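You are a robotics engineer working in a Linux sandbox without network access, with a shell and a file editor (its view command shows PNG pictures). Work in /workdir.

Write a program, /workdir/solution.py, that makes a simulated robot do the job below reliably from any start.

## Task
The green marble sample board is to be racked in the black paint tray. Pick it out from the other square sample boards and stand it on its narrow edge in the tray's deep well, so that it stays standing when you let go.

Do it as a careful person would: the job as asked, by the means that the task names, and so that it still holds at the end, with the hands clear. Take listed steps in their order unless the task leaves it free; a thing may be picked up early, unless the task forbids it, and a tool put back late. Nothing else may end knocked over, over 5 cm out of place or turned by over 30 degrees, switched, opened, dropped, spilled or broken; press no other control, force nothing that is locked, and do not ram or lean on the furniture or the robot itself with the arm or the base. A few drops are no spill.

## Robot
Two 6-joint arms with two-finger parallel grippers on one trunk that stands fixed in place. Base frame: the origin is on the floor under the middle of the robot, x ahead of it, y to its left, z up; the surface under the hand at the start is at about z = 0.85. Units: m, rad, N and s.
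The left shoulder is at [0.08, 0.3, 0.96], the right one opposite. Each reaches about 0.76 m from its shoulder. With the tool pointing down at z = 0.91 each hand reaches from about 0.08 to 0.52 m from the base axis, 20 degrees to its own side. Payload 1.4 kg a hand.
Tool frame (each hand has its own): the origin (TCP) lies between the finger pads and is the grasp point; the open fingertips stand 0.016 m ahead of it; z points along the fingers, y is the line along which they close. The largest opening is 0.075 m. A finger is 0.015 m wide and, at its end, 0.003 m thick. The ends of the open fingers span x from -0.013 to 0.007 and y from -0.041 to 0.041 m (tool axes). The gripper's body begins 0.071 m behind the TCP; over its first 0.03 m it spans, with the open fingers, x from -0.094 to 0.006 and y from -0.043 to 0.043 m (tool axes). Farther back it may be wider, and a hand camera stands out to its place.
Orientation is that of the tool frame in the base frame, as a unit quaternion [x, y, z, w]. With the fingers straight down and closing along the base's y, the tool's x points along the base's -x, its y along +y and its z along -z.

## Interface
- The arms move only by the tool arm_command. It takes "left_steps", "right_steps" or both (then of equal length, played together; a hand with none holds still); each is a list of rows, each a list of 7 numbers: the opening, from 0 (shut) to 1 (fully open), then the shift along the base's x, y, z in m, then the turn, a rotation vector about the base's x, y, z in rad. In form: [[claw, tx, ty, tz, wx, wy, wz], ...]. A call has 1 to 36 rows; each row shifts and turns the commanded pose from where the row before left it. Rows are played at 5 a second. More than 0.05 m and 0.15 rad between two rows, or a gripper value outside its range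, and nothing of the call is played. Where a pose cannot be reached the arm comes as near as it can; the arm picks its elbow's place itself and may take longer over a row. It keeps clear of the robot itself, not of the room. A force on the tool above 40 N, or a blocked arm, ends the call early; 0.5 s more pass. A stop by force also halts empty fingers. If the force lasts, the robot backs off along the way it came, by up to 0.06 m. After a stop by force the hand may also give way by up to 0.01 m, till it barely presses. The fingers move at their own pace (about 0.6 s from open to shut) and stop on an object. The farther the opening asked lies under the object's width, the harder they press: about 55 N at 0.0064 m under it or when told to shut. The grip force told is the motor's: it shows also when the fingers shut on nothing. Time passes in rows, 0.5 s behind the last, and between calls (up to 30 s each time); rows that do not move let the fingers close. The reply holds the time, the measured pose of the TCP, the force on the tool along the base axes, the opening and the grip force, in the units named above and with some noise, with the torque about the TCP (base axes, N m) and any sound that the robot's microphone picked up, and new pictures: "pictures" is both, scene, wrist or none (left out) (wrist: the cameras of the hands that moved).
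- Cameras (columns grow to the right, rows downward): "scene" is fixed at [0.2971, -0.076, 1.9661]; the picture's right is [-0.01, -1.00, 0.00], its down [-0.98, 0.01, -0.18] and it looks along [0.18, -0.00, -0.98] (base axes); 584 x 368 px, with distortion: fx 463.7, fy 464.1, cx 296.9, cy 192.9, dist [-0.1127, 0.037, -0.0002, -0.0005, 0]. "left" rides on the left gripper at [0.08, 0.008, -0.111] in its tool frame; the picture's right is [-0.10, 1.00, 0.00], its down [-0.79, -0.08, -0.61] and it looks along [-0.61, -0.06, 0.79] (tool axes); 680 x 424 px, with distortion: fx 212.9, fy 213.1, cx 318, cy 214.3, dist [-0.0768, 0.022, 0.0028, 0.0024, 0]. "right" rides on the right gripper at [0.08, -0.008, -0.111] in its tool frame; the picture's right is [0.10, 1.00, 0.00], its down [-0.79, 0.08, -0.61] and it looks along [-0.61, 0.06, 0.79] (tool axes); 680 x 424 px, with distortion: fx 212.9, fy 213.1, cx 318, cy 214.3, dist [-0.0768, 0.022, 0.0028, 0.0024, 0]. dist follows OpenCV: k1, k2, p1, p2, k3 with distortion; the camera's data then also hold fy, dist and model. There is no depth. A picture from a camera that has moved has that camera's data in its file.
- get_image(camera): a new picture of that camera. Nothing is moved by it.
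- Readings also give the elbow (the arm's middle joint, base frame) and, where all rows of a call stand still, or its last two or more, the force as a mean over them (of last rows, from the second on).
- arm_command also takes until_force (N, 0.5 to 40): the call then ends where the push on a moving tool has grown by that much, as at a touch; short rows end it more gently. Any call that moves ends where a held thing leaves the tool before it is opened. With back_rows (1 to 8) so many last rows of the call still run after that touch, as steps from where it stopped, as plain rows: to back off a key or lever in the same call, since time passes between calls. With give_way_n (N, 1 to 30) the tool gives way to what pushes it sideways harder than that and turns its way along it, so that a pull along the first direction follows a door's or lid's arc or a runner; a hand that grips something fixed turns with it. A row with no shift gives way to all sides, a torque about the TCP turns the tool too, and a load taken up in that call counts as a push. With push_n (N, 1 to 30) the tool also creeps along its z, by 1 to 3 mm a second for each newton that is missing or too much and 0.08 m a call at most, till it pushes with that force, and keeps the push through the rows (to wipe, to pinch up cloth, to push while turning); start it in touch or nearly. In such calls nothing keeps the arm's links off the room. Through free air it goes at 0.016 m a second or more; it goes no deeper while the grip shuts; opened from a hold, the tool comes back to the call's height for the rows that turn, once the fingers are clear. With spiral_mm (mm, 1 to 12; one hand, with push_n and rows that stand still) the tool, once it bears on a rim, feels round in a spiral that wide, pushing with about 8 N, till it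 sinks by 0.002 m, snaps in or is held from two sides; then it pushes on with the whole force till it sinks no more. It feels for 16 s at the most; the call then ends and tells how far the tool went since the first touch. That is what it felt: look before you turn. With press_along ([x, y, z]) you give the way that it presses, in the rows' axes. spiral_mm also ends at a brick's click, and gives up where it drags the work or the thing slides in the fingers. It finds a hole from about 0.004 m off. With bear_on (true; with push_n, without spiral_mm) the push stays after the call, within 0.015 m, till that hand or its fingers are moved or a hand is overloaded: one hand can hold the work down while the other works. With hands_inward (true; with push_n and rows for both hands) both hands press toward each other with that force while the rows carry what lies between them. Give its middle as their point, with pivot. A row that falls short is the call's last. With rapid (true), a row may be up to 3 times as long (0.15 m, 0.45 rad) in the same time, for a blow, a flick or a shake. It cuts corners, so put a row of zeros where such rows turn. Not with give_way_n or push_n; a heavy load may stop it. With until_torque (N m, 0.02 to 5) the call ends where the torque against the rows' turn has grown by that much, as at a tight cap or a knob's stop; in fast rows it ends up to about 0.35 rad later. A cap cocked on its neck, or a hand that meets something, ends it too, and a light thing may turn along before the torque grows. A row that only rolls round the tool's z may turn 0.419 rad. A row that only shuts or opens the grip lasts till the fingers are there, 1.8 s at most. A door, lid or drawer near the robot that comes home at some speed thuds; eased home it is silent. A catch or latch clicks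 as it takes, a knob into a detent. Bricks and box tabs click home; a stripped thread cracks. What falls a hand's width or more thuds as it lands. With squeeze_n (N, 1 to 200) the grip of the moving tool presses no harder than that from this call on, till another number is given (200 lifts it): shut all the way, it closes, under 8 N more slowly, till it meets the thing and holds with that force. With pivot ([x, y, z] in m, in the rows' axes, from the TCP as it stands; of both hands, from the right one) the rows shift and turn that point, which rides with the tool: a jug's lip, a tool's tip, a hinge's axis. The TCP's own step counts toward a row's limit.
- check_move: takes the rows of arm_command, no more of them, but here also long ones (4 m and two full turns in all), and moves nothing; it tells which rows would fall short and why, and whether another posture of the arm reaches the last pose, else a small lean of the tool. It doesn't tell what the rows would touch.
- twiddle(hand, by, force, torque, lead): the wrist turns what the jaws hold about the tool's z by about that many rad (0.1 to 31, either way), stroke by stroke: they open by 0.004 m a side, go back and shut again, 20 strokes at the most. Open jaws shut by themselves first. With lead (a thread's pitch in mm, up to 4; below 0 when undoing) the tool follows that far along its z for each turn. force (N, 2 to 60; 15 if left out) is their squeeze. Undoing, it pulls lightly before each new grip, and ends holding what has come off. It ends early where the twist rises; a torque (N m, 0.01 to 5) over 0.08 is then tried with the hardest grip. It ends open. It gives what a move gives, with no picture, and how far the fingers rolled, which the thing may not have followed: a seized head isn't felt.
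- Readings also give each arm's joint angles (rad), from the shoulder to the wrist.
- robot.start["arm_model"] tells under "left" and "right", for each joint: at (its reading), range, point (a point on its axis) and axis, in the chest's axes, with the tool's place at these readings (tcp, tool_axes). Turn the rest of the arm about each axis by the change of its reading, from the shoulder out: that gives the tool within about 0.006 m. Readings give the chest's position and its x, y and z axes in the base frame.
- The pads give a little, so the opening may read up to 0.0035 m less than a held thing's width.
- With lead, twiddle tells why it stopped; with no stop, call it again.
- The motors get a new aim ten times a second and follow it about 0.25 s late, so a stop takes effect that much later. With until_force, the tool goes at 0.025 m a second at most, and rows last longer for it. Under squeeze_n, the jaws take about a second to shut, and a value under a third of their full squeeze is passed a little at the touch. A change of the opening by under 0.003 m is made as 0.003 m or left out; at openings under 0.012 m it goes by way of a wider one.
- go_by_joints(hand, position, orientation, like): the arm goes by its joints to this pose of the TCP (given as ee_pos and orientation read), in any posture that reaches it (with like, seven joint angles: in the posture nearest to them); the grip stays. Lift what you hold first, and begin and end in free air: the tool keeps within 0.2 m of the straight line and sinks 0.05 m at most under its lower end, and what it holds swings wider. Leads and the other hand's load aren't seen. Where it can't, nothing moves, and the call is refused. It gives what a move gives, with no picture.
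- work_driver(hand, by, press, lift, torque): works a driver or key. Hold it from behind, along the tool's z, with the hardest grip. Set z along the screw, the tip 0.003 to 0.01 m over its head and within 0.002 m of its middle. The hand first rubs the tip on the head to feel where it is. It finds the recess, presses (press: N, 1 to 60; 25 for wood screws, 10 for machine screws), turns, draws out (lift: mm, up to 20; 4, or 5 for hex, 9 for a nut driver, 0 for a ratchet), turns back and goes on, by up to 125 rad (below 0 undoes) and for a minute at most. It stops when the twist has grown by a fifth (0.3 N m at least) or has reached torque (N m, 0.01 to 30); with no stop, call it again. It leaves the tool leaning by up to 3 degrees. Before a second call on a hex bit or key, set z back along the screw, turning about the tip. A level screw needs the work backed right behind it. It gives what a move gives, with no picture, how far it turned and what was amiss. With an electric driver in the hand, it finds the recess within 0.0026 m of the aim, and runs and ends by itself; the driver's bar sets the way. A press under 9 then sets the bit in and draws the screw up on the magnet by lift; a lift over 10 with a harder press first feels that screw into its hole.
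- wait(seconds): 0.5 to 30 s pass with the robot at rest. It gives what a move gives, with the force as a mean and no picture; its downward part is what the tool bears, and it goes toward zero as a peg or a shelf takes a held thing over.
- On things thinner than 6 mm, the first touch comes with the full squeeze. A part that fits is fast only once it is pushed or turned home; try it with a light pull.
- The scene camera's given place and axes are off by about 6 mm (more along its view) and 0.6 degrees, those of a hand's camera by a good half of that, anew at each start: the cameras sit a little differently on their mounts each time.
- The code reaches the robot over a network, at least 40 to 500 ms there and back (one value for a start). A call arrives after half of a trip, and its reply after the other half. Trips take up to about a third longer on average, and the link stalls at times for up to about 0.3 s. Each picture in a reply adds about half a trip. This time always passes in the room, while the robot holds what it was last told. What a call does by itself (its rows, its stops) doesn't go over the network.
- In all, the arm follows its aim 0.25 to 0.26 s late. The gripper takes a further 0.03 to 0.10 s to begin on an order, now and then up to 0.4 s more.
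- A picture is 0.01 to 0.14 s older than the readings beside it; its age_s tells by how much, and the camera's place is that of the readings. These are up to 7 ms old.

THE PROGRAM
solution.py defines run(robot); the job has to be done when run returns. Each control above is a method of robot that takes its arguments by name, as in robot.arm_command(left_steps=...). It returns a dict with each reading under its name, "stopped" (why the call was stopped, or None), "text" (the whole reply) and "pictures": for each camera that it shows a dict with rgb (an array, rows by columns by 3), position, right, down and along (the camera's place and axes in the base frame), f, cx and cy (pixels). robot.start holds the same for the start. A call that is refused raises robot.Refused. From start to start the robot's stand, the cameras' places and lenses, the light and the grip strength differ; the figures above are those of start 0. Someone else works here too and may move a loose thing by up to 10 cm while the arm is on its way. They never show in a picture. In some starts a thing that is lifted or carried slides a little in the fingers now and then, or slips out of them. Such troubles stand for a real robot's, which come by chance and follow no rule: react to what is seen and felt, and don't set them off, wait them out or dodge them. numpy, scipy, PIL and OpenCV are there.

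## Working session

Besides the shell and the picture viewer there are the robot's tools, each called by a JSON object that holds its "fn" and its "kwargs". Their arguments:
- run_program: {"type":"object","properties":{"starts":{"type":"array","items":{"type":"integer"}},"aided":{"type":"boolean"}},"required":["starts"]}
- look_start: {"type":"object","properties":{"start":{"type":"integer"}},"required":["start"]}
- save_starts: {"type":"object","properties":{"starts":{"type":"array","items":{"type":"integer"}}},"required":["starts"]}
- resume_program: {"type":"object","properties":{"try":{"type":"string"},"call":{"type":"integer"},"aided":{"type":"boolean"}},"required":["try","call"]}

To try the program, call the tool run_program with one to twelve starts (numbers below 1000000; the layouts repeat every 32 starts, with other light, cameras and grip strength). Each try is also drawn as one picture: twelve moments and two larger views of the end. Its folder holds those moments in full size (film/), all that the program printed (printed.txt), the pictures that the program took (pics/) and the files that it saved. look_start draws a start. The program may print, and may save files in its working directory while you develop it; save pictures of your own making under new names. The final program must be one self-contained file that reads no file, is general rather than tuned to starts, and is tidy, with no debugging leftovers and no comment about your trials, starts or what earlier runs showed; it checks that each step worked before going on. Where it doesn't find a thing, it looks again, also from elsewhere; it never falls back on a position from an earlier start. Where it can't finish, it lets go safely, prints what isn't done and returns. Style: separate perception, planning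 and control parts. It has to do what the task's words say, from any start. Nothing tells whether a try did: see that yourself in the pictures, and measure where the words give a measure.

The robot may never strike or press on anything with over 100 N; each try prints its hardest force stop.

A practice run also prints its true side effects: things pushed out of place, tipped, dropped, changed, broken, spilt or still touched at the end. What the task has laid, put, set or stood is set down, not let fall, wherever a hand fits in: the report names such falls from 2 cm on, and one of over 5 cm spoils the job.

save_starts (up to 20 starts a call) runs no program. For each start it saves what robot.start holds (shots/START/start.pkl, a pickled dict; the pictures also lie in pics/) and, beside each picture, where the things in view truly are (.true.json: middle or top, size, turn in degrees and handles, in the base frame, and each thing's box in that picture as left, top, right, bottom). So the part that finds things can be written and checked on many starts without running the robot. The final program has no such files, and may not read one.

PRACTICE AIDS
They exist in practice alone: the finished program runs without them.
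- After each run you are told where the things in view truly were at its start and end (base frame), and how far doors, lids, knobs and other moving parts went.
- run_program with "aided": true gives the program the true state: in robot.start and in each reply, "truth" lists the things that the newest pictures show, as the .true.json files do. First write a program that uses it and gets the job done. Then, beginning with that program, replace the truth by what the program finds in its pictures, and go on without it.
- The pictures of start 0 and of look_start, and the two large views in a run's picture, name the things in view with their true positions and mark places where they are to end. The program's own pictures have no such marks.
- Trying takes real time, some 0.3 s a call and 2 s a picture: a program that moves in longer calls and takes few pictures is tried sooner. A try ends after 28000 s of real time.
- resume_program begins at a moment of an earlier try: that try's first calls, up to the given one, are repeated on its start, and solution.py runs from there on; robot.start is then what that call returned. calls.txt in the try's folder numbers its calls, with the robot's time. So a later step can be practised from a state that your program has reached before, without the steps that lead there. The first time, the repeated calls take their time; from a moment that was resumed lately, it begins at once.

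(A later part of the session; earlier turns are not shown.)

{"fn": "run_program", "kwargs": {"starts": [0,1,2,4,5,6,7,8,9,10,11,12], "aided": true}}

```text
start 0: the program ran to its end; ended at 32 s after 22 calls; force stops 0; side effects: none; picture: runs/006_start0/film.png
truly, at the start (base frame, m): green marble sample middle [0.51, 0.1, 0.895], turned -90.0 degrees; paint tray middle [0.6, -0.3, 0.882], turned -90.0 degrees; white marble sample middle [0.54, 0.1, 0.877], turned -75.0 degrees; black marble sample middle [0.55, 0.1, 0.859], turned -90.0 degrees; long stirring stick middle [0.77, 0.4, 0.854], turned -90.0 degrees; rough sample board middle [0.68, 0.59, 0.859], turned -90.0 degrees
truly, at the end (base frame, m): green marble sample middle [0.589, -0.202, 0.929], turned -178.0 degrees; paint tray middle [0.6, -0.3, 0.882], turned -90.0 degrees; white marble sample middle [0.54, 0.1, 0.877], turned -75.0 degrees; black marble sample middle [0.55, 0.1, 0.859], turned -90.0 degrees
2, -2.7, 2.9] T [0.05, 0.06, -0.06] w 0.0528 0.0 None
shut t 13.2 p [0.4483 0.0566 0.9019] dp [-1.7  1.6 14.9] dR [ 3.7 -1.4  0.1] F [-2.8, -1.8, 1.9] T [0.26, 0.15, -0.04] w 0.0176 54.6 None
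    T green [0.51, 0.101, 0.896] -90.0 1 [0.886, 0.907]
lift t 14.9 p [0.4483 0.0548 0.9249] dp [ -1.7  -0.2 -22.1] dR [-2.4  2.6  0.3] F [3.8, 2.5, -6.2] T [0.11, 0.0, -0.01] w 0.0176 55.0 None
    T green [0.509, 0.098, 0.907] -89.0 7 [0.886, 0.929]
lift2 t 16.6 p [0.4478 0.053  0.9916] dp [ -2.2  -2.  -35.4] dR [-4.8  4.   0.3] F [1.2, 2.0, -6.1] T [0.01, 0.11, 0.04] w 0.0179 54.8 None
    T green [0.51, 0.099, 0.969] -88.0 10 [0.941, 0.996]
over t 21.3 p [ 0.5218 -0.2054  1.0824] dp [-13.2  -0.4 -17.6] dR [-0.9  3.9  0.5] F [-11.4, -3.2, -11.1] T [0.02, 0.07, 0.01] w 0.0176 55.5 None
    T green [0.584, -0.206, 1.025] -177.0 88 [0.936, 1.115]
over2 t 22.2 p [ 0.5218 -0.2062  1.0828] dp [-13.2  -1.2 -17.2] dR [-0.8  3.9  0.3] F [-5.0, -1.5, -7.2] T [-0.01, 0.1, 0.03] w 0.0176 55.0 None
    T green [0.583, -0.206, 1.025] -177.0 88 [0.936, 1.114]
above t 23.8 p [ 0.5507 -0.1989  1.0323] dp [15.7  6.1  2.3] dR [ 0.8 -4.6  0.6] F [-6.1, -0.5, -5.7] T [0.11, -0.64, -0.01] w 0.0179 55.2 None
    T green [0.584, -0.201, 0.939] -178.0 89 [0.855, 1.022]
down t 24.7 p [ 0.5418 -0.2015  1.0133] dp [  6.8   3.5 -11.7] dR [ 0.  -0.4  0.6] F [10.8, 2.7, 2.6] T [-0.05, -0.18, 0.02] w 0.0176 55.0 None
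    T green [0.582, -0.202, 0.938] -178.0 89 [0.854, 1.022]
open t 26.1 p [ 0.5381 -0.2022  1.0202] dp [ 3.1  2.8 -4.8] dR [ 0.  -0.7  0.6] F [-2.2, 0.3, -3.2] T [0.09, -0.14, 0.02] w 0.0208 0.0 None
    T green [0.589, -0.202, 0.929] -178.0 90 [0.854, 1.004]
open t 26.9 p [ 0.5353 -0.2027  1.0173] dp [ 0.3  2.3 -7.7] dR [-0.1  0.2  0.6] F [5.9, 2.3, 2.6] T [0.01, -0.03, 0.06] w 0.0246 0.1 None
open t 27.9 p [ 0.5365 -0.2026  1.0168] dp [ 1.5  2.4 -8.2] dR [-0.1  0.1  0.6] F [5.9, 2.4, 1.7] T [0.02, -0.04, 0.04] w 0.0298 0.2 None
open t 28.7 p [ 0.539  -0.2022  1.0198] dp [ 4.   2.8 -5.2] dR [ 0.1 -0.7  0.6] F [5.6, 1.1, 1.3] T [0.02, -0.11, 0.02] w 0.0378 0.1 None
open t 29.7 p [ 0.5351 -0.2029  1.0178] dp [ 0.1  2.1 -7.2] dR [-0.2  0.2  0.5] F [6.2, 1.7, 1.9] T [-0.01, 0.0, 0.05] w 0.0528 0.0 None
open t 30.7 p [ 0.534  -0.2031  1.0179] dp [-1.   1.9 -7.1] dR [-0.2  0.3  0.5] F [5.7, 2.5, 2.8] T [0.0, 0.02, 0.08] w 0.0746 0.0 None
back t 31.8 p [ 0.5489 -0.2002  1.0441] dp [ 36.3764   4.8    -36.531 ] dR [ 1.2 -6.   0.6] F [-7.2, -1.3, -5.5] T [0.14, -0.75, 0.04] w 0.0746 0.0 None

start 1: the program ran to its end; ended at 10 s after 7 calls; force stops 0; side effects: sample green on the floor; paint tray was pushed out of place; picture: runs/006_start1/film.png
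truly, at the start (base frame, m): green marble sample middle [0.41, 0.2, 0.895], turned -90.0 degrees; paint tray middle [0.5, -0.2, 0.882], turned -90.0 degrees; white marble sample middle [0.44, 0.2, 0.877], turned -75.0 degrees; black marble sample middle [0.45, 0.2, 0.859], turned -90.0 degrees; long stirring stick middle [0.67, 0.5, 0.854], turned -90.0 degrees; rough sample board middle [0.58, 0.69, 0.859], turned -90.0 degrees
truly, at the end (base frame, m): green marble sample middle [0.348, 0.22, 0.89], turned -56.0 degrees; paint tray middle [0.463, -0.093, 0.882], turned -99.0 degrees; white marble sample middle [0.441, 0.201, 0.877], turned -75.0 degrees; black marble sample middle [0.45, 0.2, 0.859], turned -90.0 degrees; long stirring stick middle [0.67, 0.5, 0.854], turned -90.0 degrees; rough sample board middle [0.58, 0.69, 0.859], turned -90.0 degrees
    T green [0.41, 0.2, 0.895] -90.0 0 [0.886, 0.904]
    T white [0.44, 0.2, 0.877] -75.0 0 [0.868, 0.886]
    T black m [0.45, 0.2, 0.859] -90.0 0 [0.85, 0.868]
    T tray [0.5, -0.2, 0.882] -90.0 0 [0.85, 0.915]
    T stick [0.67, 0.5, 0.854] -90.0 0 [0.85, 0.859]
    T rough [0.58, 0.69, 0.859] -90.0 0 [0.85, 0.868]
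up t 1.4 p [ 0.2864 -0.3005  0.9808] dp [-0.8 -0.6 -4.1] dR [-0.   0.7 -0. ] F [0.9, 0.4, -2.5] T [0.02, -0.06, 0.01] w 0.075 0.0 None
Lup t 2.8 p [0.3583 0.406  0.981 ] dp [-0.7 -0.7 -5.6] dR [-0.2  0.9  0.1] F [-0.7, -1.6, -2.5] T [0.02, -0.05, 0.05] w 0.075 0.1 None
Lside t 4.0 p [0.2806 0.4201 0.989 ] dp [ 0.6  0.1 -1. ] dR [-0.1  0.6  0.1] F [5.7, 1.5, 2.1] T [-0.01, -0.03, 0.08] w 0.075 0.0 None
look t 5.8 p [0.3025 0.1373 0.9904] dp [-1.1408  1.0303  5.4   ] dR [0.9 0.3 0.2] F [-1.5, -5.5, 1.4] T [0.04, 0.06, 0.06] w 0.075 0.1 None
    T tray [0.463, -0.093, 0.882] -99.0 0 [0.85, 0.915]
still t 6.7 p [0.3021 0.1378 0.9895] dp [-1.5408  1.5303  4.5   ] dR [0.7 0.3 0.3] F [0.1, -0.1, 1.1] T [0.0, 0.01, 0.06] w 0.075 0.0 None
look2 t 8.4 p [0.3038 0.1371 0.9498] dp [0.1592 0.8303 4.8   ] dR [ 0.7 -0.2 -0. ] F [0.4, -3.3, 4.0] T [-0.03, 0.05, 0.02] w 0.053 0.0 None
pre t 9.5 p [0.303  0.1359 0.9177] dp [-0.6408 -0.3697 28.7   ] dR [ 2.2 -0.9 -0.7] F [-0.9, -3.1, 3.3] T [0.06, -0.02, 0.06] w 0.0529 0.1 None
    T green [0.375, 0.207, 0.909] -74.0 41 [0.853, 0.966]
moved late

start 2: the program ran to its end; ended at 39 s after 25 calls; force stops 0; side effects: none; picture: runs/006_start2/film.png
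truly, at the start (base frame, m): green marble sample middle [0.46, 0.25, 0.895], turned -90.0 degrees; paint tray middle [0.55, -0.15, 0.882], turned -90.0 degrees; white marble sample middle [0.49, 0.25, 0.877], turned -75.0 degrees; black marble sample middle [0.5, 0.25, 0.859], turned -90.0 degrees
truly, at the end (base frame, m): green marble sample middle [0.533, -0.048, 0.929], turned -177.0 degrees; paint tray middle [0.55, -0.15, 0.882], turned -90.0 degrees; white marble sample middle [0.49, 0.25, 0.877], turned -75.0 degrees; black marble sample middle [0.5, 0.25, 0.859], turned -90.0 degrees
 [-11.2   9.3   0.8] dR [-5.1  0.2  3.5] F [0.1, -0.1, -0.5] T [-0.04, 0.13, -0.02] w 0.0176 51.1 None
    T green [0.536, -0.04, 1.053] -175.0 86 [0.958, 1.148]
above t 23.1 p [ 0.4717 -0.0454  1.0825] dp [-13.3   9.6  52.5] dR [ -4.4 -14.    4.5] F [-2.1, -1.2, -3.5] T [0.04, 0.08, -0.01] w 0.0176 51.3 None
    T green [0.532, -0.038, 1.031] -175.0 86 [0.939, 1.122]
down t 24.9 p [ 0.4724 -0.046   1.0549] dp [-12.6   9.   44.9] dR [ -5.  -13.1   4.5] F [5.5, 5.7, 1.6] T [-0.06, 0.23, -0.03] w 0.0176 51.2 None
    T green [0.53, -0.041, 1.0] -175.0 86 [0.909, 1.091]
down t 26.5 p [ 0.4708 -0.0469  1.0332] dp [-14.2   8.1  43.2] dR [ -5.2 -12.7   4.5] F [9.0, 6.9, 3.4] T [-0.1, 0.25, -0.05] w 0.0176 50.9 None
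    T green [0.528, -0.043, 0.977] -175.0 85 [0.887, 1.067]
down t 28.2 p [ 0.4703 -0.0473  1.0139] dp [-14.7   7.7  43.9] dR [ -5.1 -12.7   4.5] F [4.3, 5.5, 0.1] T [-0.06, 0.2, 0.02] w 0.0176 51.2 None
    T green [0.528, -0.043, 0.958] -175.0 85 [0.868, 1.049]
down t 29.7 p [ 0.47   -0.0478  0.9995] dp [-15.    7.2  47.5] dR [ -4.9 -13.3   4.3] F [7.1, 6.6, 3.7] T [-0.07, 0.36, -0.05] w 0.0176 51.7 None
    T green [0.528, -0.044, 0.945] -175.0 86 [0.854, 1.036]
open t 31.1 p [ 0.4752 -0.0441  1.0054] dp [-9.8 10.9 53.4] dR [ -3.6 -15.    4.2] F [3.4, 3.7, 1.0] T [0.03, 0.1, 0.05] w 0.0208 0.1 None
    T green [0.533, -0.043, 0.929] -177.0 86 [0.854, 1.005]
open t 32.4 p [ 0.4746 -0.044   1.0044] dp [-10.4  11.   52.4] dR [ -3.8 -14.7   4.3] F [2.9, 2.1, 2.1] T [-0.02, 0.02, 0.01] w 0.0248 0.2 None
    T green [0.533, -0.044, 0.929] -177.0 87 [0.854, 1.005]
open t 33.9 p [ 0.4739 -0.0434  1.0041] dp [-11.1  11.6  52.1] dR [ -3.8 -14.7   4.3] F [-0.9, 0.1, -0.3] T [-0.01, 0.0, 0.03] w 0.0296 0.1 None
    T green [0.533, -0.045, 0.929] -177.0 88 [0.854, 1.005]
open t 34.9 p [ 0.4741 -0.0437  1.0041] dp [-10.9  11.3  52.1] dR [ -3.8 -14.7   4.3] F [0.2, 0.7, -0.5] T [0.02, 0.02, 0.01] w 0.0376 0.3 None
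    T green [0.533, -0.047, 0.929] -177.0 89 [0.854, 1.004]
open t 35.9 p [ 0.474  -0.0435  1.0041] dp [-11.   11.5  52.1] dR [ -3.8 -14.7   4.3] F [1.1, 0.3, -0.1] T [0.01, -0.01, 0.0] w 0.0528 0.0 None
    T green [0.533, -0.048, 0.929] -177.0 90 [0.854, 1.004]
open t 36.9 p [ 0.4741 -0.0437  1.0041] dp [-10.9  11.3  52.1] dR [ -3.8 -14.7   4.3] F [0.4, 0.3, -0.4] T [0.0, 0.02, 0.0] w 0.0748 0.0 None
back t 38.4 p [ 0.4584 -0.0461  1.0699] dp [-4.1236  8.9    62.269 ] dR [ -3.3 -16.8   3.5] F [-2.8, -2.6, -2.9] T [0.08, -0.02, 0.03] w 0.0748 0.0 None

start 4: the program ran to its end; ended at 23 s after 12 calls; force stops 0; side effects: none; picture: runs/006_start4/film.png
truly, at the start (base frame, m): green marble sample middle [0.46, 0.1, 0.895], turned -90.0 degrees; paint tray middle [0.55, -0.3, 0.882], turned -90.0 degrees; white marble sample middle [0.49, 0.1, 0.877], turned -75.0 degrees; black marble sample middle [0.5, 0.1, 0.859], turned -90.0 degrees; long stirring stick middle [0.72, 0.4, 0.854], turned -90.0 degrees; rough sample board middle [0.63, 0.59, 0.859], turned -90.0 degrees
truly, at the end (base frame, m): green marble sample middle [0.46, 0.1, 0.895], turned -90.0 degrees; paint tray middle [0.55, -0.3, 0.882], turned -90.0 degrees; white marble sample middle [0.49, 0.1, 0.877], turned -75.0 degrees; black marble sample middle [0.5, 0.1, 0.859], turned -90.0 degrees; rough sample board middle [0.63, 0.59, 0.859], turned -90.0 degrees
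    T green [0.46, 0.1, 0.895] -90.0 0 [0.886, 0.904]
    T white [0.49, 0.1, 0.877] -75.0 0 [0.868, 0.886]
    T black m [0.5, 0.1, 0.859] -90.0 0 [0.85, 0.868]
    T tray [0.55, -0.3, 0.882] -90.0 0 [0.85, 0.915]
    T stick [0.72, 0.4, 0.854] -90.0 0 [0.85, 0.859]
    T rough [0.63, 0.59, 0.859] -90.0 0 [0.85, 0.868]
up t 1.5 p [ 0.2834 -0.3001  0.9801] dp [-0.1 -0.3 -4.2] dR [-0.   0.7 -0. ] F [-0.4, 0.8, -2.1] T [-0.02, -0.08, 0.0] w 0.075 0.2 None
Lup t 3.2 p [0.3779 0.2993 0.9808] dp [ 0.3 -0.7 -4.1] dR [ 0.   0.9 -0.1] F [-0.6, 0.4, -2.8] T [0.02, -0.08, -0.04] w 0.075 0.1 None
Lside t 5.4 p [0.2813 0.4212 0.9895] dp [ 1.3  1.2 -0.5] dR [0.2 0.6 0.1] F [5.0, 0.5, 1.4] T [0.05, -0.01, 0.06] w 0.075 0.0 None
look t 7.5 p [0.3513 0.046  0.9896] dp [0.2074 1.3956 4.6   ] dR [1.1 0.2 0.1] F [-0.6, 0.8, 2.7] T [-0.03, 0.08, 0.04] w 0.075 0.1 None
still t 8.7 p [0.3508 0.0466 0.9894] dp [-0.2926  1.9956  4.4   ] dR [1.2 0.3 0.2] F [0.7, -0.8, 2.0] T [0.01, 0.06, 0.02] w 0.075 0.1 None
look2 t 10.8 p [0.3518 0.046  0.9492] dp [0.7074 1.3956 4.2   ] dR [ 0.5 -0.1  0.3] F [1.0, 0.4, 4.1] T [-0.03, 0.06, 0.06] w 0.0529 0.0 None
pre t 12.3 p [0.351  0.044  0.9069] dp [-0.0926 -0.6044 17.9   ] dR [-0.1  0.1  0.2] F [0.0, -2.4, 1.9] T [0.0, 0.05, -0.01] w 0.0529 0.1 None
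in t 13.9 p [0.3565 0.0475 0.9082] dp [-43.5  -7.5  21.2] dR [ 0.5 -0.1  0.1] F [-2.0, -1.1, 1.7] T [0.03, -0.03, -0.02] w 0.0529 0.0 None
shut t 16.3 p [0.3566 0.0472 0.9065] dp [-43.4  -7.8  19.5] dR [ 0.3 -0.1  0.1] F [-1.2, -1.8, 1.5] T [0.04, 0.01, -0.03] w 0.0 45.2 None
lift t 18.4 p [0.3578 0.047  0.9609] dp [-42.2  -8.   13.9] dR [-0.3  0.1  0.1] F [-0.2, 1.5, -5.0] T [0.04, -0.04, -0.01] w 0.0 44.8 None
lift2 t 20.7 p [0.3582 0.0456 1.0383] dp [-41.8  -9.4  11.3] dR [-0.8  0.3  0.1] F [1.2, 1.8, -3.2] T [0.08, -0.04, -0.02] w 0.0 45.3 None
lost
x t 22.0 p [0.3586 0.0453 1.0381] dp [-41.4  -9.7  11.1] dR [-0.9  0.4  0.1] F [-0.5, 0.4, -3.5] T [0.05, -0.04, -0.03] w 0.0 45.1 None

start 5: the program ran to its end; ended at 17 s after 12 calls; force stops 0; side effects: none; picture: runs/006_start5/film.png
truly, at the start (base frame, m): green marble sample middle [0.41, 0.1, 0.895], turned -90.0 degrees; paint tray middle [0.5, -0.3, 0.882], turned -90.0 degrees; white marble sample middle [0.44, 0.1, 0.877], turned -75.0 degrees; black marble sample middle [0.45, 0.1, 0.859], turned -90.0 degrees; long stirring stick middle [0.67, 0.4, 0.854], turned -90.0 degrees; rough sample board middle [0.58, 0.59, 0.859], turned -90.0 degrees
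truly, at the end (base frame, m): green marble sample middle [0.41, 0.1, 0.895], turned -90.0 degrees; paint tray middle [0.5, -0.3, 0.882], turned -90.0 degrees; white marble sample middle [0.44, 0.1, 0.877], turned -75.0 degrees; black marble sample middle [0.45, 0.1, 0.859], turned -90.0 degrees; rough sample board middle [0.58, 0.59, 0.859], turned -90.0 degrees; long stirring stick middle [0.67, 0.4, 0.854], turned -90.0 degrees
    T green [0.41, 0.1, 0.895] -90.0 0 [0.886, 0.904]
    T white [0.44, 0.1, 0.877] -75.0 0 [0.868, 0.886]
    T black m [0.45, 0.1, 0.859] -90.0 0 [0.85, 0.868]
    T tray [0.5, -0.3, 0.882] -90.0 0 [0.85, 0.915]
    T stick [0.67, 0.4, 0.854] -90.0 0 [0.85, 0.859]
    T rough [0.58, 0.59, 0.859] -90.0 0 [0.85, 0.868]
up t 1.4 p [ 0.2832 -0.298   0.9821] dp [-0.1  2.  -2.5] dR [-0.   0.6  0.2] F [0.4, -0.4, -0.9] T [-0.02, -0.03, 0.03] w 0.075 0.0 None
Lup t 2.8 p [0.3796 0.2964 0.9812] dp [ 0.7 -1.8 -3.8] dR [ 0.   0.8 -0.1] F [2.1, 0.4, -1.7] T [0.02, -0.07, -0.07] w 0.075 0.1 None
Lside t 4.7 p [0.2808 0.4228 0.9903] dp [0.8 2.8 0.3] dR [0.3 0.3 0.1] F [3.9, 1.7, 1.2] T [0.07, 0.03, 0.04] w 0.075 0.0 None
look t 6.4 p [0.3016 0.0458 0.9884] dp [0.5074 1.1956 3.4   ] dR [0.9 0.4 0.1] F [0.0, 0.1, 0.1] T [0.05, 0.08, 0.09] w 0.075 0.1 None
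still t 7.2 p [0.3012 0.0455 0.9882] dp [0.1074 0.8956 3.2   ] dR [0.8 0.1 0. ] F [0.6, 0.5, 2.4] T [-0.02, 0.07, 0.06] w 0.075 0.1 None
look2 t 8.8 p [0.3029 0.0442 0.9451] dp [ 1.8074 -0.4044  0.1   ] dR [-0.1  0.3 -0. ] F [0.1, -1.7, 3.0] T [-0.03, 0.06, 0.01] w 0.053 0.0 None
pre t 9.9 p [0.3023 0.0432 0.9043] dp [ 1.2074 -1.4044 15.3   ] dR [-1.9  0.7 -0. ] F [0.2, -1.2, 4.2] T [-0.26, 0.08, 0.02] w 0.053 0.0 None
in t 11.0 p [0.3125 0.046  0.9047] dp [-37.5  -9.   17.7] dR [-1.3  0.5 -0.1] F [-1.1, -0.8, 2.0] T [-0.18, 0.05, -0.06] w 0.053 0.0 None
shut t 12.9 p [0.3128 0.0466 0.9031] dp [-37.2  -8.4  16.1] dR [-1.6  0.4 -0.1] F [-1.2, -0.5, 3.2] T [-0.24, 0.08, -0.04] w 0.0 42.0 None
lift t 14.6 p [0.3141 0.0482 0.9607] dp [-35.9  -6.8  13.7] dR [ 0.3 -0.1 -0.1] F [1.1, 4.4, -4.7] T [0.14, 0.0, 0.02] w 0.0 41.6 None
lift2 t 16.3 p [0.314  0.0472 1.0406] dp [-36.   -7.8  13.6] dR [-0.1  0.1 -0. ] F [0.1, -1.0, -2.9] T [0.15, -0.05, 0.03] w 0.0 41.2 None
lost
x t 17.2 p [0.314  0.0472 1.0406] dp [-36.   -7.8  13.6] dR [-0.1  0.1 -0. ] F [0.3, -0.9, -1.0] T [0.08, -0.01, -0.01] w 0.0 41.8 None

start 6: the program ran to its end; ended at 17 s after 12 calls; force stops 0; side effects: none; picture: runs/006_start6/film.png
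truly, at the start (base frame, m): green marble sample middle [0.41, 0.15, 0.895], turned -90.0 degrees; paint tray middle [0.5, -0.25, 0.882], turned -90.0 degrees; white marble sample middle [0.44, 0.15, 0.877], turned -75.0 degrees; black marble sample middle [0.45, 0.15, 0.859], turned -90.0 degrees; long stirring stick middle [0.67, 0.45, 0.854], turned -90.0 degrees; rough sample board middle [0.58, 0.64, 0.859], turned -90.0 degrees
truly, at the end (base frame, m): green marble sample middle [0.412, 0.15, 0.895], turned -89.0 degrees; paint tray middle [0.5, -0.25, 0.882], turned -90.0 degrees; white marble sample middle [0.44, 0.15, 0.877], turned -75.0 degrees; black marble sample middle [0.45, 0.15, 0.859], turned -90.0 degrees; rough sample board middle [0.58, 0.64, 0.859], turned -90.0 degrees; long stirring stick middle [0.67, 0.45, 0.854], turned -90.0 degrees
    T green [0.41, 0.15, 0.895] -90.0 0 [0.886, 0.904]
    T white [0.44, 0.15, 0.877] -75.0 0 [0.868, 0.886]
    T black m [0.45, 0.15, 0.859] -90.0 0 [0.85, 0.868]
    T tray [0.5, -0.25, 0.882] -90.0 0 [0.85, 0.915]
    T stick [0.67, 0.45, 0.854] -90.0 0 [0.85, 0.859]
    T rough [0.58, 0.64, 0.859] -90.0 0 [0.85, 0.868]
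up t 1.4 p [ 0.2849 -0.3005  0.9798] dp [-2.6 -0.3 -4.8] dR [-0.   0.7  0.1] F [1.1, -1.3, -2.0] T [-0.02, -0.03, 0.06] w 0.0749 0.2 None
Lup t 2.8 p [0.3749 0.3017 0.9792] dp [-2.2 -0.3 -6.3] dR [-0.   0.9 -0. ] F [-3.6, 0.4, -3.4] T [-0.01, -0.09, 0.01] w 0.0749 0.0 None
Lside t 4.6 p [0.2805 0.4196 0.9892] dp [ 0.5 -0.4 -0.8] dR [0.3 0.5 0.1] F [3.8, 0.8, 1.1] T [0.08, 0.03, 0.03] w 0.0749 0.1 None
look t 6.4 p [0.3002 0.0954 0.9905] dp [-0.8926  0.7956  5.5   ] dR [0.9 0.2 0.1] F [-0.3, 3.2, 2.2] T [-0.01, 0.06, 0.01] w 0.0749 0.1 None
still t 7.2 p [0.2998 0.0956 0.9902] dp [-1.2926  0.9956  5.2   ] dR [0.9 0.2 0.2] F [-1.0, 0.1, 3.2] T [-0.04, 0.04, -0.01] w 0.0749 0.1 None
look2 t 8.7 p [0.3023 0.0951 0.9503] dp [1.2074 0.4956 5.3   ] dR [ 0.8 -0.1  0.1] F [0.3, 0.5, 2.2] T [-0.03, 0.0, 0.05] w 0.0528 0.0 None
pre t 9.8 p [0.3021 0.0941 0.9073] dp [ 1.0074 -0.5044 18.3   ] dR [-0.2  0.   0.1] F [-1.1, -4.2, 3.3] T [-0.11, 0.02, 0.05] w 0.0528 0.1 None
in t 10.8 p [0.3102 0.0964 0.9086] dp [-39.8  -8.6  21.6] dR [ 0.4 -0.1 -0. ] F [-1.1, -2.7, 3.1] T [0.03, -0.05, -0.07] w 0.0528 0.0 None
shut t 12.7 p [0.3102 0.0965 0.9087] dp [-39.8  -8.5  21.7] dR [ 0.4 -0.1 -0. ] F [-1.5, -2.4, 2.8] T [-0.02, 0.05, -0.06] w 0.0 41.0 None
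    T green [0.412, 0.15, 0.895] -89.0 0 [0.886, 0.904]
lift t 14.3 p [0.3115 0.0983 0.9599] dp [-38.5  -6.7  12.9] dR [ 0.1 -0.1 -0. ] F [0.3, 3.1, -3.5] T [0.11, 0.05, -0.03] w 0.0 42.0 None
lift2 t 16.1 p [0.3116 0.0958 1.0352] dp [-38.4  -9.2   8.2] dR [-0.7 -0.  -0. ] F [-0.2, -1.4, -3.4] T [0.15, -0.04, -0.01] w 0.0 41.2 None
lost
x t 16.9 p [0.3114 0.0958 1.0351] dp [-38.6  -9.2   8.1] dR [-0.7 -0.  -0. ] F [0.0, 0.2, -1.5] T [0.09, 0.01, 0.0] w 0.0 41.3 None

start 7: the program ran to its end; ended at 37 s after 22 calls; force stops 0; side effects: none; picture: runs/006_start7/film.png
truly, at the start (base frame, m): green marble sample middle [0.51, 0.1, 0.895], turned -90.0 degrees; paint tray middle [0.6, -0.3, 0.882], turned -90.0 degrees; white marble sample middle [0.54, 0.1, 0.877], turned -75.0 degrees; black marble sample middle [0.55, 0.1, 0.859], turned -90.0 degrees; long stirring stick middle [0.77, 0.4, 0.854], turned -90.0 degrees; rough sample board middle [0.68, 0.59, 0.859], turned -90.0 degrees
truly, at the end (base frame, m): green marble sample middle [0.58, -0.202, 0.929], turned -180.0 degrees; paint tray middle [0.602, -0.299, 0.882], turned -90.0 degrees; white marble sample middle [0.54, 0.1, 0.877], turned -75.0 degrees; black marble sample middle [0.55, 0.1, 0.859], turned -90.0 degrees
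shut t 14.2 p [0.4491 0.0561 0.8972] dp [-0.9  1.1 10.2] dR [ 0.8 -1.3 -0.1] F [-2.2, -1.1, 2.2] T [-0.08, 0.04, -0.03] w 0.0177 59.4 None
    T green [0.51, 0.1, 0.895] -90.0 0 [0.886, 0.905]
lift t 16.0 p [0.448  0.0532 0.9187] dp [ -2.   -1.8 -28.3] dR [-4.4  2.9 -0.1] F [2.4, 4.8, -8.1] T [-0.06, 0.07, -0.09] w 0.0177 59.9 None
    T green [0.511, 0.101, 0.906] -90.0 6 [0.886, 0.925]
lift2 t 17.9 p [0.4465 0.0527 0.988 ] dp [ -3.5  -2.3 -39. ] dR [-6.   4.   0.1] F [1.5, 1.6, -7.8] T [-0.08, 0.11, 0.01] w 0.0177 60.2 None
    T green [0.517, 0.102, 0.971] -91.0 8 [0.948, 0.994]
over t 22.7 p [ 0.5225 -0.2061  1.0843] dp [-12.5  -1.1 -15.7] dR [-1.1  3.7  0.6] F [-1.9, 0.3, -4.0] T [-0.04, 0.07, -0.06] w 0.0177 59.6 None
    T green [0.586, -0.205, 1.027] -180.0 91 [0.938, 1.116]
over2 t 23.8 p [ 0.5226 -0.2062  1.0843] dp [-12.4  -1.2 -15.7] dR [-1.1  3.6  0.6] F [-5.6, -0.9, -6.2] T [-0.05, 0.13, 0.02] w 0.0177 59.9 None
above t 25.5 p [ 0.5277 -0.2051  1.021 ] dp [-7.3 -0.1 -9. ] dR [-0.7  2.   0.5] F [-5.2, -1.4, -2.2] T [-0.06, 0.05, 0.06] w 0.0177 60.4 None
    T green [0.574, -0.204, 0.948] 180.0 91 [0.868, 1.029]
down t 27.2 p [ 0.5318 -0.2045  1.006 ] dp [-3.2  0.5 -6. ] dR [-0.4  1.3  0.4] F [7.0, 1.8, 3.6] T [-0.03, 0.0, 0.0] w 0.0177 60.3 None
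    T green [0.579, -0.203, 0.934] 180.0 91 [0.854, 1.013]
    T tray [0.602, -0.299, 0.882] -90.0 0 [0.85, 0.915]
open t 29.6 p [ 0.5316 -0.2039  1.0053] dp [-3.4  1.1 -6.7] dR [-0.4  1.3  0.5] F [0.2, 0.8, 0.2] T [-0.04, -0.01, 0.01] w 0.0207 0.2 None
    T green [0.58, -0.203, 0.929] -180.0 90 [0.854, 1.004]
open t 30.4 p [ 0.5316 -0.2038  1.0053] dp [-3.4  1.2 -6.7] dR [-0.4  1.3  0.5] F [-0.1, 0.3, 0.6] T [-0.01, 0.0, 0.01] w 0.0247 0.1 None
    T green [0.58, -0.202, 0.929] -180.0 90 [0.854, 1.004]
open t 31.5 p [ 0.5316 -0.2037  1.0053] dp [-3.4  1.3 -6.7] dR [-0.4  1.3  0.5] F [0.5, 0.2, -0.2] T [0.03, -0.01, -0.02] w 0.0298 0.0 None
open t 32.6 p [ 0.5316 -0.2037  1.0053] dp [-3.4  1.3 -6.7] dR [-0.4  1.3  0.5] F [-0.5, -0.8, 0.6] T [-0.01, -0.01, 0.0] w 0.0377 0.0 None
open t 33.8 p [ 0.5316 -0.2037  1.0053] dp [-3.4  1.3 -6.7] dR [-0.4  1.3  0.5] F [-0.4, -0.5, 0.8] T [0.01, -0.02, 0.02] w 0.0527 0.0 None
open t 34.9 p [ 0.5316 -0.2037  1.0053] dp [-3.4  1.3 -6.7] dR [-0.4  1.3  0.5] F [0.2, -1.0, 0.7] T [0.02, -0.01, 0.01] w 0.0746 0.2 None
back t 36.3 p [ 0.5189 -0.2052  1.0454] dp [  6.3764  -0.2    -22.231 ] dR [-0.1 -0.4  0.3] F [-2.6, 0.0, -1.4] T [0.03, -0.01, 0.02] w 0.0746 0.0 None

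start 8: the program ran to its end; ended at 27 s after 14 calls; force stops 0; side effects: none; picture: runs/006_start8/film.png
truly, at the start (base frame, m): green marble sample middle [0.41, 0.2, 0.895], turned -90.0 degrees; paint tray middle [0.5, -0.2, 0.882], turned -90.0 degrees; white marble sample middle [0.44, 0.2, 0.877], turned -75.0 degrees; black marble sample middle [0.45, 0.2, 0.859], turned -90.0 degrees; long stirring stick middle [0.67, 0.5, 0.854], turned -90.0 degrees; rough sample board middle [0.58, 0.69, 0.859], turned -90.0 degrees
truly, at the end (base frame, m): green marble sample middle [0.414, 0.159, 0.895], turned -113.0 degrees; paint tray middle [0.465, -0.147, 0.882], turned -90.0 degrees; white marble sample middle [0.44, 0.2, 0.877], turned -75.0 degrees; black marble sample middle [0.45, 0.2, 0.859], turned -90.0 degrees; long stirring stick middle [0.67, 0.5, 0.854], turned -90.0 degrees; rough sample board middle [0.58, 0.69, 0.859], turned -90.0 degrees
, 0.2, 0.895] -90.0 0 [0.886, 0.904]
    T white [0.44, 0.2, 0.877] -75.0 0 [0.868, 0.886]
    T black m [0.45, 0.2, 0.859] -90.0 0 [0.85, 0.868]
    T tray [0.5, -0.2, 0.882] -90.0 0 [0.85, 0.915]
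    T stick [0.67, 0.5, 0.854] -90.0 0 [0.85, 0.859]
    T rough [0.58, 0.69, 0.859] -90.0 0 [0.85, 0.868]
up t 1.6 p [ 0.2876 -0.3026  0.9822] dp [ 0.3 -0.4 -2.4] dR [-0.1  0.9 -0.1] F [-0.3, 0.4, -3.7] T [-0.04, -0.04, -0.01] w 0.0749 0.0 None
Lup t 3.3 p [0.3595 0.4071 0.9803] dp [-1.6 -0.6 -5.1] dR [-0.2  0.8  0.1] F [-0.7, -1.3, -2.2] T [0.05, -0.06, 0.01] w 0.0749 0.1 None
Lside t 4.9 p [0.2792 0.4188 0.9898] dp [-0.8 -1.2 -0.2] dR [-0.1  0.6  0.1] F [3.3, 1.9, 3.0] T [-0.05, 0.07, 0.05] w 0.0749 0.1 None
look t 7.1 p [0.3022 0.1374 0.9918] dp [-1.4408  1.1303  6.8   ] dR [1.2 0.4 0.2] F [-0.5, 0.3, 1.3] T [0.0, 0.06, 0.08] w 0.0749 0.1 None
    T tray [0.465, -0.147, 0.882] -90.0 0 [0.85, 0.915]
still t 8.2 p [0.302  0.1376 0.9916] dp [-1.6408  1.3303  6.6   ] dR [1.2 0.4 0.2] F [-0.8, -0.5, 2.0] T [0.03, 0.07, 0.03] w 0.0749 0.0 None
look2 t 10.4 p [0.3049 0.1371 0.9504] dp [1.2592 0.8303 5.4   ] dR [1.  0.1 0.1] F [-0.3, -0.2, 2.0] T [-0.06, 0.07, 0.01] w 0.053 0.1 None
pre t 11.9 p [0.3035 0.1353 0.9106] dp [-0.1408 -0.9697 21.6   ] dR [0.5 0.3 0.1] F [-0.5, -5.6, 5.5] T [-0.08, 0.06, 0.03] w 0.053 0.1 None
in t 13.7 p [0.321  0.1431 0.9133] dp [-29.  -11.9  26.3] dR [ 1.5 -0.  -0.1] F [-1.7, -5.0, 4.7] T [0.11, 0.01, -0.02] w 0.053 0.0 None
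shut t 16.0 p [0.3213 0.1432 0.9123] dp [-28.7 -11.8  25.3] dR [ 1.1  0.  -0.1] F [-1.7, -4.0, 3.3] T [0.11, -0.01, -0.06] w 0.0175 57.8 None
    T green [0.41, 0.201, 0.898] -90.0 3 [0.886, 0.911]
lift t 18.2 p [0.3226 0.1426 0.9398] dp [-27.4 -12.4  -7.2] dR [-4.8  1.2  0.1] F [0.8, 4.9, -7.4] T [-0.12, 0.23, -0.02] w 0.0175 57.6 None
    T green [0.409, 0.201, 0.915] -89.0 9 [0.893, 0.937]
lift2 t 20.6 p [0.3223 0.1431 1.0148] dp [-27.7 -11.9 -12.2] dR [-5.7  1.5  0.2] F [0.6, 0.1, -6.4] T [-0.09, 0.23, 0.01] w 0.0175 57.9 None
    T green [0.41, 0.202, 0.988] -89.0 10 [0.965, 1.012]
over t 23.2 p [0.3344 0.0913 1.055 ] dp [-65.6 143.3 -45. ] dR [-57.2 -40.5  42.1] F [-0.7, 0.2, 0.3] T [0.0, 0.02, -0.01] w 0.0 44.7 stopped in row 6 (right hand): the held thing left the tool; the commanded pose is now the measured one
    T green [0.414, 0.159, 0.895] -113.0 0 [0.886, 0.904]
lost
x t 26.7 p [0.3344 0.0912 1.0551] dp [-65.6 143.2 -44.9] dR [-57.2 -40.5  42.1] F [-0.9, 0.6, -0.4] T [0.0, 0.0, 0.03] w 0.0 44.8 None

start 9: the program ran to its end; ended at 17 s after 12 calls; force stops 0; side effects: none; picture: runs/006_start9/film.png
truly, at the start (base frame, m): green marble sample middle [0.46, 0.25, 0.895], turned -90.0 degrees; paint tray middle [0.55, -0.15, 0.882], turned -90.0 degrees; white marble sample middle [0.49, 0.25, 0.877], turned -75.0 degrees; black marble sample middle [0.5, 0.25, 0.859], turned -90.0 degrees
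truly, at the end (base frame, m): green marble sample middle [0.475, 0.251, 0.895], turned -84.0 degrees; paint tray middle [0.55, -0.15, 0.882], turned -90.0 degrees; white marble sample middle [0.49, 0.25, 0.877], turned -75.0 degrees; black marble sample middle [0.5, 0.25, 0.859], turned -90.0 degrees
    T green [0.46, 0.25, 0.895] -90.0 0 [0.886, 0.904]
    T white [0.49, 0.25, 0.877] -75.0 0 [0.868, 0.886]
    T black m [0.5, 0.25, 0.859] -90.0 0 [0.85, 0.868]
    T tray [0.55, -0.15, 0.882] -90.0 0 [0.85, 0.915]
up t 1.4 p [ 0.2828 -0.2988  0.9807] dp [-2.3 -0.5 -3.5] dR [-0.   0.6  0. ] F [-1.2, 0.8, -3.5] T [-0.01, -0.1, -0.02] w 0.075 0.1 None
Lup t 2.8 p [0.2865 0.2997 0.9812] dp [ 0.  -0.6 -3.5] dR [ 0.   0.8 -0.2] F [-0.2, -0.2, -1.9] T [-0.02, -0.05, -0.05] w 0.075 0.1 None
Lside t 4.1 p [0.2794 0.4197 0.9895] dp [-0.6 -0.3 -0.5] dR [ 0.3 -0.   0.1] F [-3.8, -2.4, -3.7] T [0.07, -0.04, 0.05] w 0.075 0.0 None
look t 5.8 p [0.3504 0.1856 0.9869] dp [-3.2408 -0.6697  1.9   ] dR [0.4 0.2 0.3] F [-1.6, -8.9, -0.6] T [0.01, 0.07, 0.06] w 0.075 0.2 None
still t 6.5 p [0.351  0.1853 0.9874] dp [-2.6408 -0.9697  2.4   ] dR [0.5 0.1 0.1] F [-1.6, -5.5, -0.5] T [-0.03, 0.02, 0.03] w 0.075 0.1 None
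look2 t 8.1 p [0.3548 0.1872 0.9528] dp [1.1592 0.9303 7.8   ] dR [ 1.1 -0.2  0.1] F [0.5, 0.5, 2.4] T [-0.06, 0.02, -0.05] w 0.0531 0.1 None
pre t 9.1 p [0.3532 0.184  0.9064] dp [-0.4408 -2.2697 17.4   ] dR [-0.1  0.2 -0. ] F [-0.7, -4.1, 1.8] T [-0.02, 0.05, 0.01] w 0.0531 0.2 None
in t 10.9 p [0.3957 0.2054 0.908 ] dp [-4.3  0.4 21. ] dR [ 1.  -0.2  0.4] F [-2.4, -3.0, 1.5] T [0.1, 0.01, -0.09] w 0.0531 0.2 None
    T green [0.475, 0.251, 0.895] -84.0 0 [0.886, 0.904]
shut t 12.7 p [0.398  0.2059 0.9082] dp [-2.   0.9 21.2] dR [ 0.5 -0.1  0.3] F [-2.0, -2.0, 0.6] T [0.01, -0.02, -0.05] w 0.0 40.8 None
lift t 14.4 p [0.399  0.2069 0.9574] dp [-1.   1.9 10.4] dR [0.1 0.1 0.3] F [2.1, 5.8, -2.9] T [0.08, -0.03, 0.0] w 0.0 40.2 None
lift2 t 16.0 p [0.3994 0.2054 1.0326] dp [-0.6  0.4  5.6] dR [-0.8  0.4  0.3] F [-1.9, -2.9, -2.5] T [0.07, -0.02, -0.01] w 0.0 40.1 None
lost
x t 16.8 p [0.3992 0.2055 1.0327] dp [-0.8  0.5  5.7] dR [-0.7  0.5  0.3] F [-0.5, -1.3, -2.7] T [0.09, -0.02, 0.0] w 0.0 40.6 None

start 10: the program ran to its end; ended at 47 s after 23 calls; force stops 0; side effects: none; picture: runs/006_start10/film.png
truly, at the start (base frame, m): green marble sample middle [0.46, 0.15, 0.895], turned -90.0 degrees; paint tray middle [0.55, -0.25, 0.882], turned -90.0 degrees; white marble sample middle [0.49, 0.15, 0.877], turned -75.0 degrees; black marble sample middle [0.5, 0.15, 0.859], turned -90.0 degrees; long stirring stick middle [0.72, 0.45, 0.854], turned -90.0 degrees; rough sample board middle [0.63, 0.64, 0.859], turned -90.0 degrees
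truly, at the end (base frame, m): green marble sample middle [0.526, -0.155, 0.929], turned -180.0 degrees; paint tray middle [0.55, -0.25, 0.882], turned -90.0 degrees; white marble sample middle [0.49, 0.15, 0.877], turned -75.0 degrees; black marble sample middle [0.5, 0.15, 0.859], turned -90.0 degrees; rough sample board middle [0.63, 0.64, 0.859], turned -90.0 degrees
lift t 19.9 p [0.3972 0.1022 0.9335] dp [ -2.8  -2.8 -13.5] dR [-4.7  2.3 -0.1] F [2.6, 6.3, -8.4] T [-0.08, 0.14, -0.04] w 0.0176 56.5 None
    T green [0.459, 0.149, 0.923] -90.0 7 [0.903, 0.942]
lift2 t 22.4 p [0.3986 0.1023 1.0076] dp [ -1.4  -2.7 -19.4] dR [-5.6  2.7  0. ] F [-0.1, -0.4, -7.3] T [-0.02, 0.14, -0.04] w 0.0176 57.1 None
    T green [0.459, 0.15, 0.995] -89.0 7 [0.974, 1.016]
over t 27.6 p [ 0.4777 -0.1565  1.1006] dp [-7.3 -1.5  0.6] dR [-1.3  3.6  0.5] F [4.0, 3.4, 2.3] T [-0.1, 0.29, -0.03] w 0.0176 57.0 None
    T green [0.537, -0.155, 1.05] -178.0 88 [0.958, 1.142]
over2 t 29.2 p [ 0.4777 -0.1564  1.1004] dp [-7.3 -1.4  0.4] dR [-1.3  3.7  0.5] F [0.3, 0.4, -2.4] T [-0.06, 0.15, -0.03] w 0.0176 57.2 None
    T green [0.537, -0.155, 1.05] -178.0 88 [0.958, 1.141]
above t 31.1 p [ 0.4782 -0.1557  1.0352] dp [-6.8 -0.7  5.2] dR [-0.9  2.5  0.5] F [-10.1, -2.8, -9.3] T [-0.04, 0.06, -0.02] w 0.0176 56.9 None
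    T green [0.521, -0.154, 0.97] -179.0 89 [0.892, 1.048]
down t 33.5 p [ 0.4798 -0.1544  1.0086] dp [-5.2  0.6 -1.4] dR [-1.1  3.2  0.5] F [13.3, 4.5, 2.2] T [-0.06, 0.18, 0.04] w 0.0176 56.6 None
    T green [0.522, -0.154, 0.941] -179.0 89 [0.862, 1.02]
down t 35.3 p [ 0.481  -0.1549  0.999 ] dp [-4.   0.1  1. ] dR [-0.9  2.7  0.4] F [11.6, 5.4, 2.0] T [0.0, 0.17, 0.0] w 0.0176 56.8 None
    T green [0.523, -0.154, 0.932] -179.0 89 [0.854, 1.011]
open t 36.9 p [ 0.4833 -0.1538  1.0058] dp [-1.7  1.2  7.8] dR [-0.3  1.   0.3] F [5.0, 2.6, 2.5] T [-0.05, 0.06, 0.05] w 0.0207 0.2 None
    T green [0.526, -0.154, 0.929] -180.0 90 [0.854, 1.004]
open t 39.2 p [ 0.4829 -0.153   1.0053] dp [-2.1  2.   7.3] dR [-0.3  1.1  0.4] F [1.1, -0.6, 0.7] T [0.0, 0.01, 0.0] w 0.0246 0.2 None
    T green [0.526, -0.155, 0.929] -180.0 90 [0.854, 1.004]
open t 40.6 p [ 0.4828 -0.1529  1.0053] dp [-2.2  2.1  7.3] dR [-0.3  1.1  0.5] F [-0.2, -0.7, -0.2] T [0.03, -0.06, 0.04] w 0.0297 0.0 None
open t 42.0 p [ 0.4828 -0.1529  1.0053] dp [-2.2  2.1  7.3] dR [-0.3  1.1  0.5] F [-0.4, 0.0, 0.5] T [0.02, -0.03, -0.02] w 0.0378 0.2 None
open t 43.1 p [ 0.4828 -0.1528  1.0053] dp [-2.2  2.2  7.3] dR [-0.3  1.1  0.5] F [-0.1, 0.7, -0.8] T [0.0, -0.02, 0.01] w 0.0526 0.0 None
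open t 44.5 p [ 0.4829 -0.1532  1.0053] dp [-2.1  1.8  7.3] dR [-0.3  1.1  0.4] F [-0.3, 0.2, -0.8] T [-0.01, 0.0, -0.02] w 0.0748 0.0 None
back t 46.5 p [ 0.4628 -0.1551  1.0722] dp [ 0.2764 -0.1    18.569 ] dR [ 0.4 -0.6  0.3] F [-7.4, -4.5, -4.6] T [0.03, -0.07, 0.0] w 0.0748 0.0 None

start 11: the program ran to its end; ended at 37 s after 23 calls; force stops 0; side effects: none; picture: runs/006_start11/film.png
truly, at the start (base frame, m): green marble sample middle [0.46, 0.1, 0.895], turned -90.0 degrees; paint tray middle [0.55, -0.3, 0.882], turned -90.0 degrees; white marble sample middle [0.49, 0.1, 0.877], turned -75.0 degrees; black marble sample middle [0.5, 0.1, 0.859], turned -90.0 degrees; long stirring stick middle [0.72, 0.4, 0.854], turned -90.0 degrees; rough sample board middle [0.63, 0.59, 0.859], turned -90.0 degrees
truly, at the end (base frame, m): green marble sample middle [0.53, -0.203, 0.929], turned -179.0 degrees; paint tray middle [0.55, -0.3, 0.882], turned -90.0 degrees; white marble sample middle [0.49, 0.1, 0.877], turned -75.0 degrees; black marble sample middle [0.5, 0.1, 0.859], turned -90.0 degrees; rough sample board middle [0.63, 0.59, 0.859], turned -90.0 degrees
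one
    T green [0.46, 0.1, 0.898] -90.0 2 [0.886, 0.909]
lift t 16.0 p [0.399  0.0529 0.942 ] dp [-1.  -2.1 -5. ] dR [-4.3  2.3  0.1] F [0.8, 3.0, -6.5] T [0.05, 0.13, -0.01] w 0.0176 55.9 None
    T green [0.46, 0.1, 0.935] -90.0 5 [0.917, 0.953]
lift2 t 17.9 p [0.3998 0.0522 1.0148] dp [ -0.2  -2.8 -12.2] dR [-5.2  2.6  0.2] F [-0.2, 0.3, -5.6] T [-0.02, 0.19, -0.04] w 0.0176 56.2 None
    T green [0.474, 0.102, 1.007] -91.0 6 [0.988, 1.025]
over t 22.5 p [ 0.4754 -0.2064  1.101 ] dp [-9.6 -1.4  1. ] dR [-1.   4.1  0.5] F [-6.9, -1.4, -10.0] T [-0.05, 0.09, -0.02] w 0.0176 56.0 None
    T green [0.538, -0.204, 1.039] -179.0 90 [0.95, 1.128]
over2 t 23.6 p [ 0.4755 -0.2067  1.1011] dp [-9.5 -1.7  1.1] dR [-1.   4.   0.5] F [-5.7, -1.3, -7.3] T [-0.06, 0.12, 0.0] w 0.0176 56.2 None
    T green [0.539, -0.204, 1.039] -179.0 90 [0.95, 1.128]
above t 25.1 p [ 0.4781 -0.206   1.0615] dp [-6.9 -1.  31.5] dR [-0.8 -7.5  0.6] F [-9.1, -1.4, -9.9] T [-0.06, 0.1, -0.01] w 0.0176 55.9 None
    T green [0.522, -0.203, 0.983] -179.0 90 [0.903, 1.064]
down t 26.9 p [ 0.4807 -0.2058  1.0348] dp [-4.3 -0.8 24.8] dR [-1.  -6.5  0.6] F [11.1, 2.8, 4.2] T [-0.07, 0.2, 0.02] w 0.0176 56.2 None
    T green [0.517, -0.204, 0.95] -179.0 90 [0.864, 1.037]
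down t 28.3 p [ 0.4811 -0.2059  1.0239] dp [-3.9 -0.9 27.9] dR [-0.7 -7.1  0.4] F [6.0, 1.6, 1.1] T [-0.03, 0.11, 0.02] w 0.0176 56.4 None
    T green [0.519, -0.203, 0.94] -179.0 90 [0.854, 1.026]
open t 30.6 p [ 0.4809 -0.2053  1.0233] dp [-4.1 -0.3 27.3] dR [-0.9 -7.   0.5] F [-0.1, 0.3, 0.0] T [-0.03, -0.02, 0.02] w 0.0207 0.0 None
    T green [0.53, -0.203, 0.929] -179.0 90 [0.854, 1.004]
open t 31.5 p [ 0.4809 -0.2055  1.0233] dp [-4.1 -0.5 27.3] dR [-0.9 -7.   0.5] F [0.0, -0.1, 0.6] T [0.0, -0.02, 0.01] w 0.0246 0.0 None
open t 32.6 p [ 0.4809 -0.2053  1.0233] dp [-4.1 -0.3 27.3] dR [-0.9 -7.   0.5] F [-0.1, 0.2, -0.2] T [0.04, 0.04, -0.01] w 0.0297 0.0 None
open t 33.5 p [ 0.4809 -0.2055  1.0233] dp [-4.1 -0.5 27.3] dR [-0.9 -7.   0.5] F [-0.2, -0.4, -0.4] T [0.0, -0.01, 0.02] w 0.0378 0.0 None
open t 34.6 p [ 0.4809 -0.2054  1.0233] dp [-4.1 -0.4 27.3] dR [-0.9 -7.   0.5] F [-0.2, 0.4, -0.5] T [0.02, -0.02, -0.05] w 0.0526 0.0 None
open t 35.6 p [ 0.4809 -0.2055  1.0233] dp [-4.1 -0.5 27.3] dR [-0.9 -7.   0.5] F [-0.9, 0.1, 0.3] T [-0.03, 0.0, -0.02] w 0.0748 0.1 None
back t 37.0 p [ 0.4776 -0.206   1.0601] dp [ 5.0747 -1.      5.4111] dR [-0.8 -7.3  0.6] F [-6.3, -1.9, -4.3] T [0.01, -0.01, -0.03] w 0.0748 0.1 None

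start 12: the program ran to its end; ended at 20 s after 12 calls; force stops 0; side effects: none; picture: runs/006_start12/film.png
truly, at the start (base frame, m): green marble sample middle [0.41, 0.1, 0.895], turned -90.0 degrees; paint tray middle [0.5, -0.3, 0.882], turned -90.0 degrees; white marble sample middle [0.44, 0.1, 0.877], turned -75.0 degrees; black marble sample middle [0.45, 0.1, 0.859], turned -90.0 degrees; long stirring stick middle [0.67, 0.4, 0.854], turned -90.0 degrees; rough sample board middle [0.58, 0.59, 0.859], turned -90.0 degrees
truly, at the end (base frame, m): green marble sample middle [0.41, 0.1, 0.895], turned -90.0 degrees; paint tray middle [0.5, -0.3, 0.882], turned -90.0 degrees; white marble sample middle [0.44, 0.1, 0.877], turned -75.0 degrees; black marble sample middle [0.45, 0.1, 0.859], turned -90.0 degrees; rough sample board middle [0.58, 0.59, 0.859], turned -90.0 degrees; long stirring stick middle [0.67, 0.4, 0.854], turned -90.0 degrees
    T green [0.41, 0.1, 0.895] -90.0 0 [0.886, 0.904]
    T white [0.44, 0.1, 0.877] -75.0 0 [0.868, 0.886]
    T black m [0.45, 0.1, 0.859] -90.0 0 [0.85, 0.868]
    T tray [0.5, -0.3, 0.882] -90.0 0 [0.85, 0.915]
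    T stick [0.67, 0.4, 0.854] -90.0 0 [0.85, 0.859]
    T rough [0.58, 0.59, 0.859] -90.0 0 [0.85, 0.868]
up t 1.5 p [ 0.2859 -0.3013  0.9805] dp [-0.4 -0.4 -4. ] dR [0.  0.7 0. ] F [-1.1, 0.2, -2.4] T [0.0, -0.05, 0.01] w 0.0751 0.0 None
Lup t 3.0 p [0.3784 0.3038 0.9787] dp [-0.9  0.6 -6.6] dR [0.1 0.9 0.1] F [-3.1, -1.2, -3.7] T [-0.02, -0.06, 0.0] w 0.0751 0.0 None
Lside t 4.9 p [0.2803 0.4208 0.9897] dp [ 0.3  0.8 -0.3] dR [0.2 0.6 0.1] F [3.2, 1.4, 1.3] T [0.02, 0.07, 0.02] w 0.0751 0.0 None
look t 6.9 p [0.3013 0.0456 0.9884] dp [0.2074 0.9956 3.4   ] dR [0.8 0.4 0. ] F [-0.6, -2.9, 1.5] T [-0.02, 0.08, 0.08] w 0.0751 0.1 None
still t 7.9 p [0.3009 0.0458 0.9883] dp [-0.1926  1.1956  3.3   ] dR [0.8 0.4 0.2] F [0.2, 0.5, 0.4] T [0.01, 0.04, 0.0] w 0.0751 0.0 None
look2 t 9.8 p [0.3023 0.0458 0.9501] dp [1.2074 1.1956 5.1   ] dR [ 0.8 -0.1  0.1] F [0.0, 0.3, 3.6] T [-0.02, 0.06, 0.05] w 0.0531 0.0 None
pre t 11.1 p [0.3006 0.0429 0.908 ] dp [-0.4926 -1.7044 19.    ] dR [-0.   0.1  0.1] F [-1.3, -3.5, 3.5] T [-0.02, 0.05, 0.0] w 0.0531 0.1 None
in t 12.4 p [0.3075 0.0454 0.9092] dp [-42.5  -9.6  22.2] dR [ 0.7 -0.2  0.1] F [-1.5, -5.6, 5.4] T [0.04, 0.03, -0.04] w 0.0531 0.1 None
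shut t 14.3 p [0.3076 0.0453 0.9093] dp [-42.4  -9.7  22.3] dR [ 0.6 -0.2  0.1] F [-1.3, -3.2, 3.9] T [-0.01, -0.01, -0.05] w 0.0 45.8 None
lift t 16.2 p [0.3091 0.0471 0.9617] dp [-40.9  -7.9  14.7] dR [ 0.2 -0.   0.1] F [0.3, 3.7, -3.2] T [0.08, -0.02, 0.01] w 0.0 46.0 None
lift2 t 18.2 p [0.3091 0.0463 1.0381] dp [-40.9  -8.7  11.1] dR [-0.6  0.1  0.2] F [-0.1, -0.2, -4.2] T [0.15, -0.02, 0.07] w 0.0 46.0 None
lost
x t 19.3 p [0.3094 0.0463 1.038 ] dp [-40.6  -8.7  11. ] dR [-0.6  0.1  0.2] F [0.6, -0.1, -2.1] T [0.11, 0.0, 0.0] w 0.0 46.0 None
```

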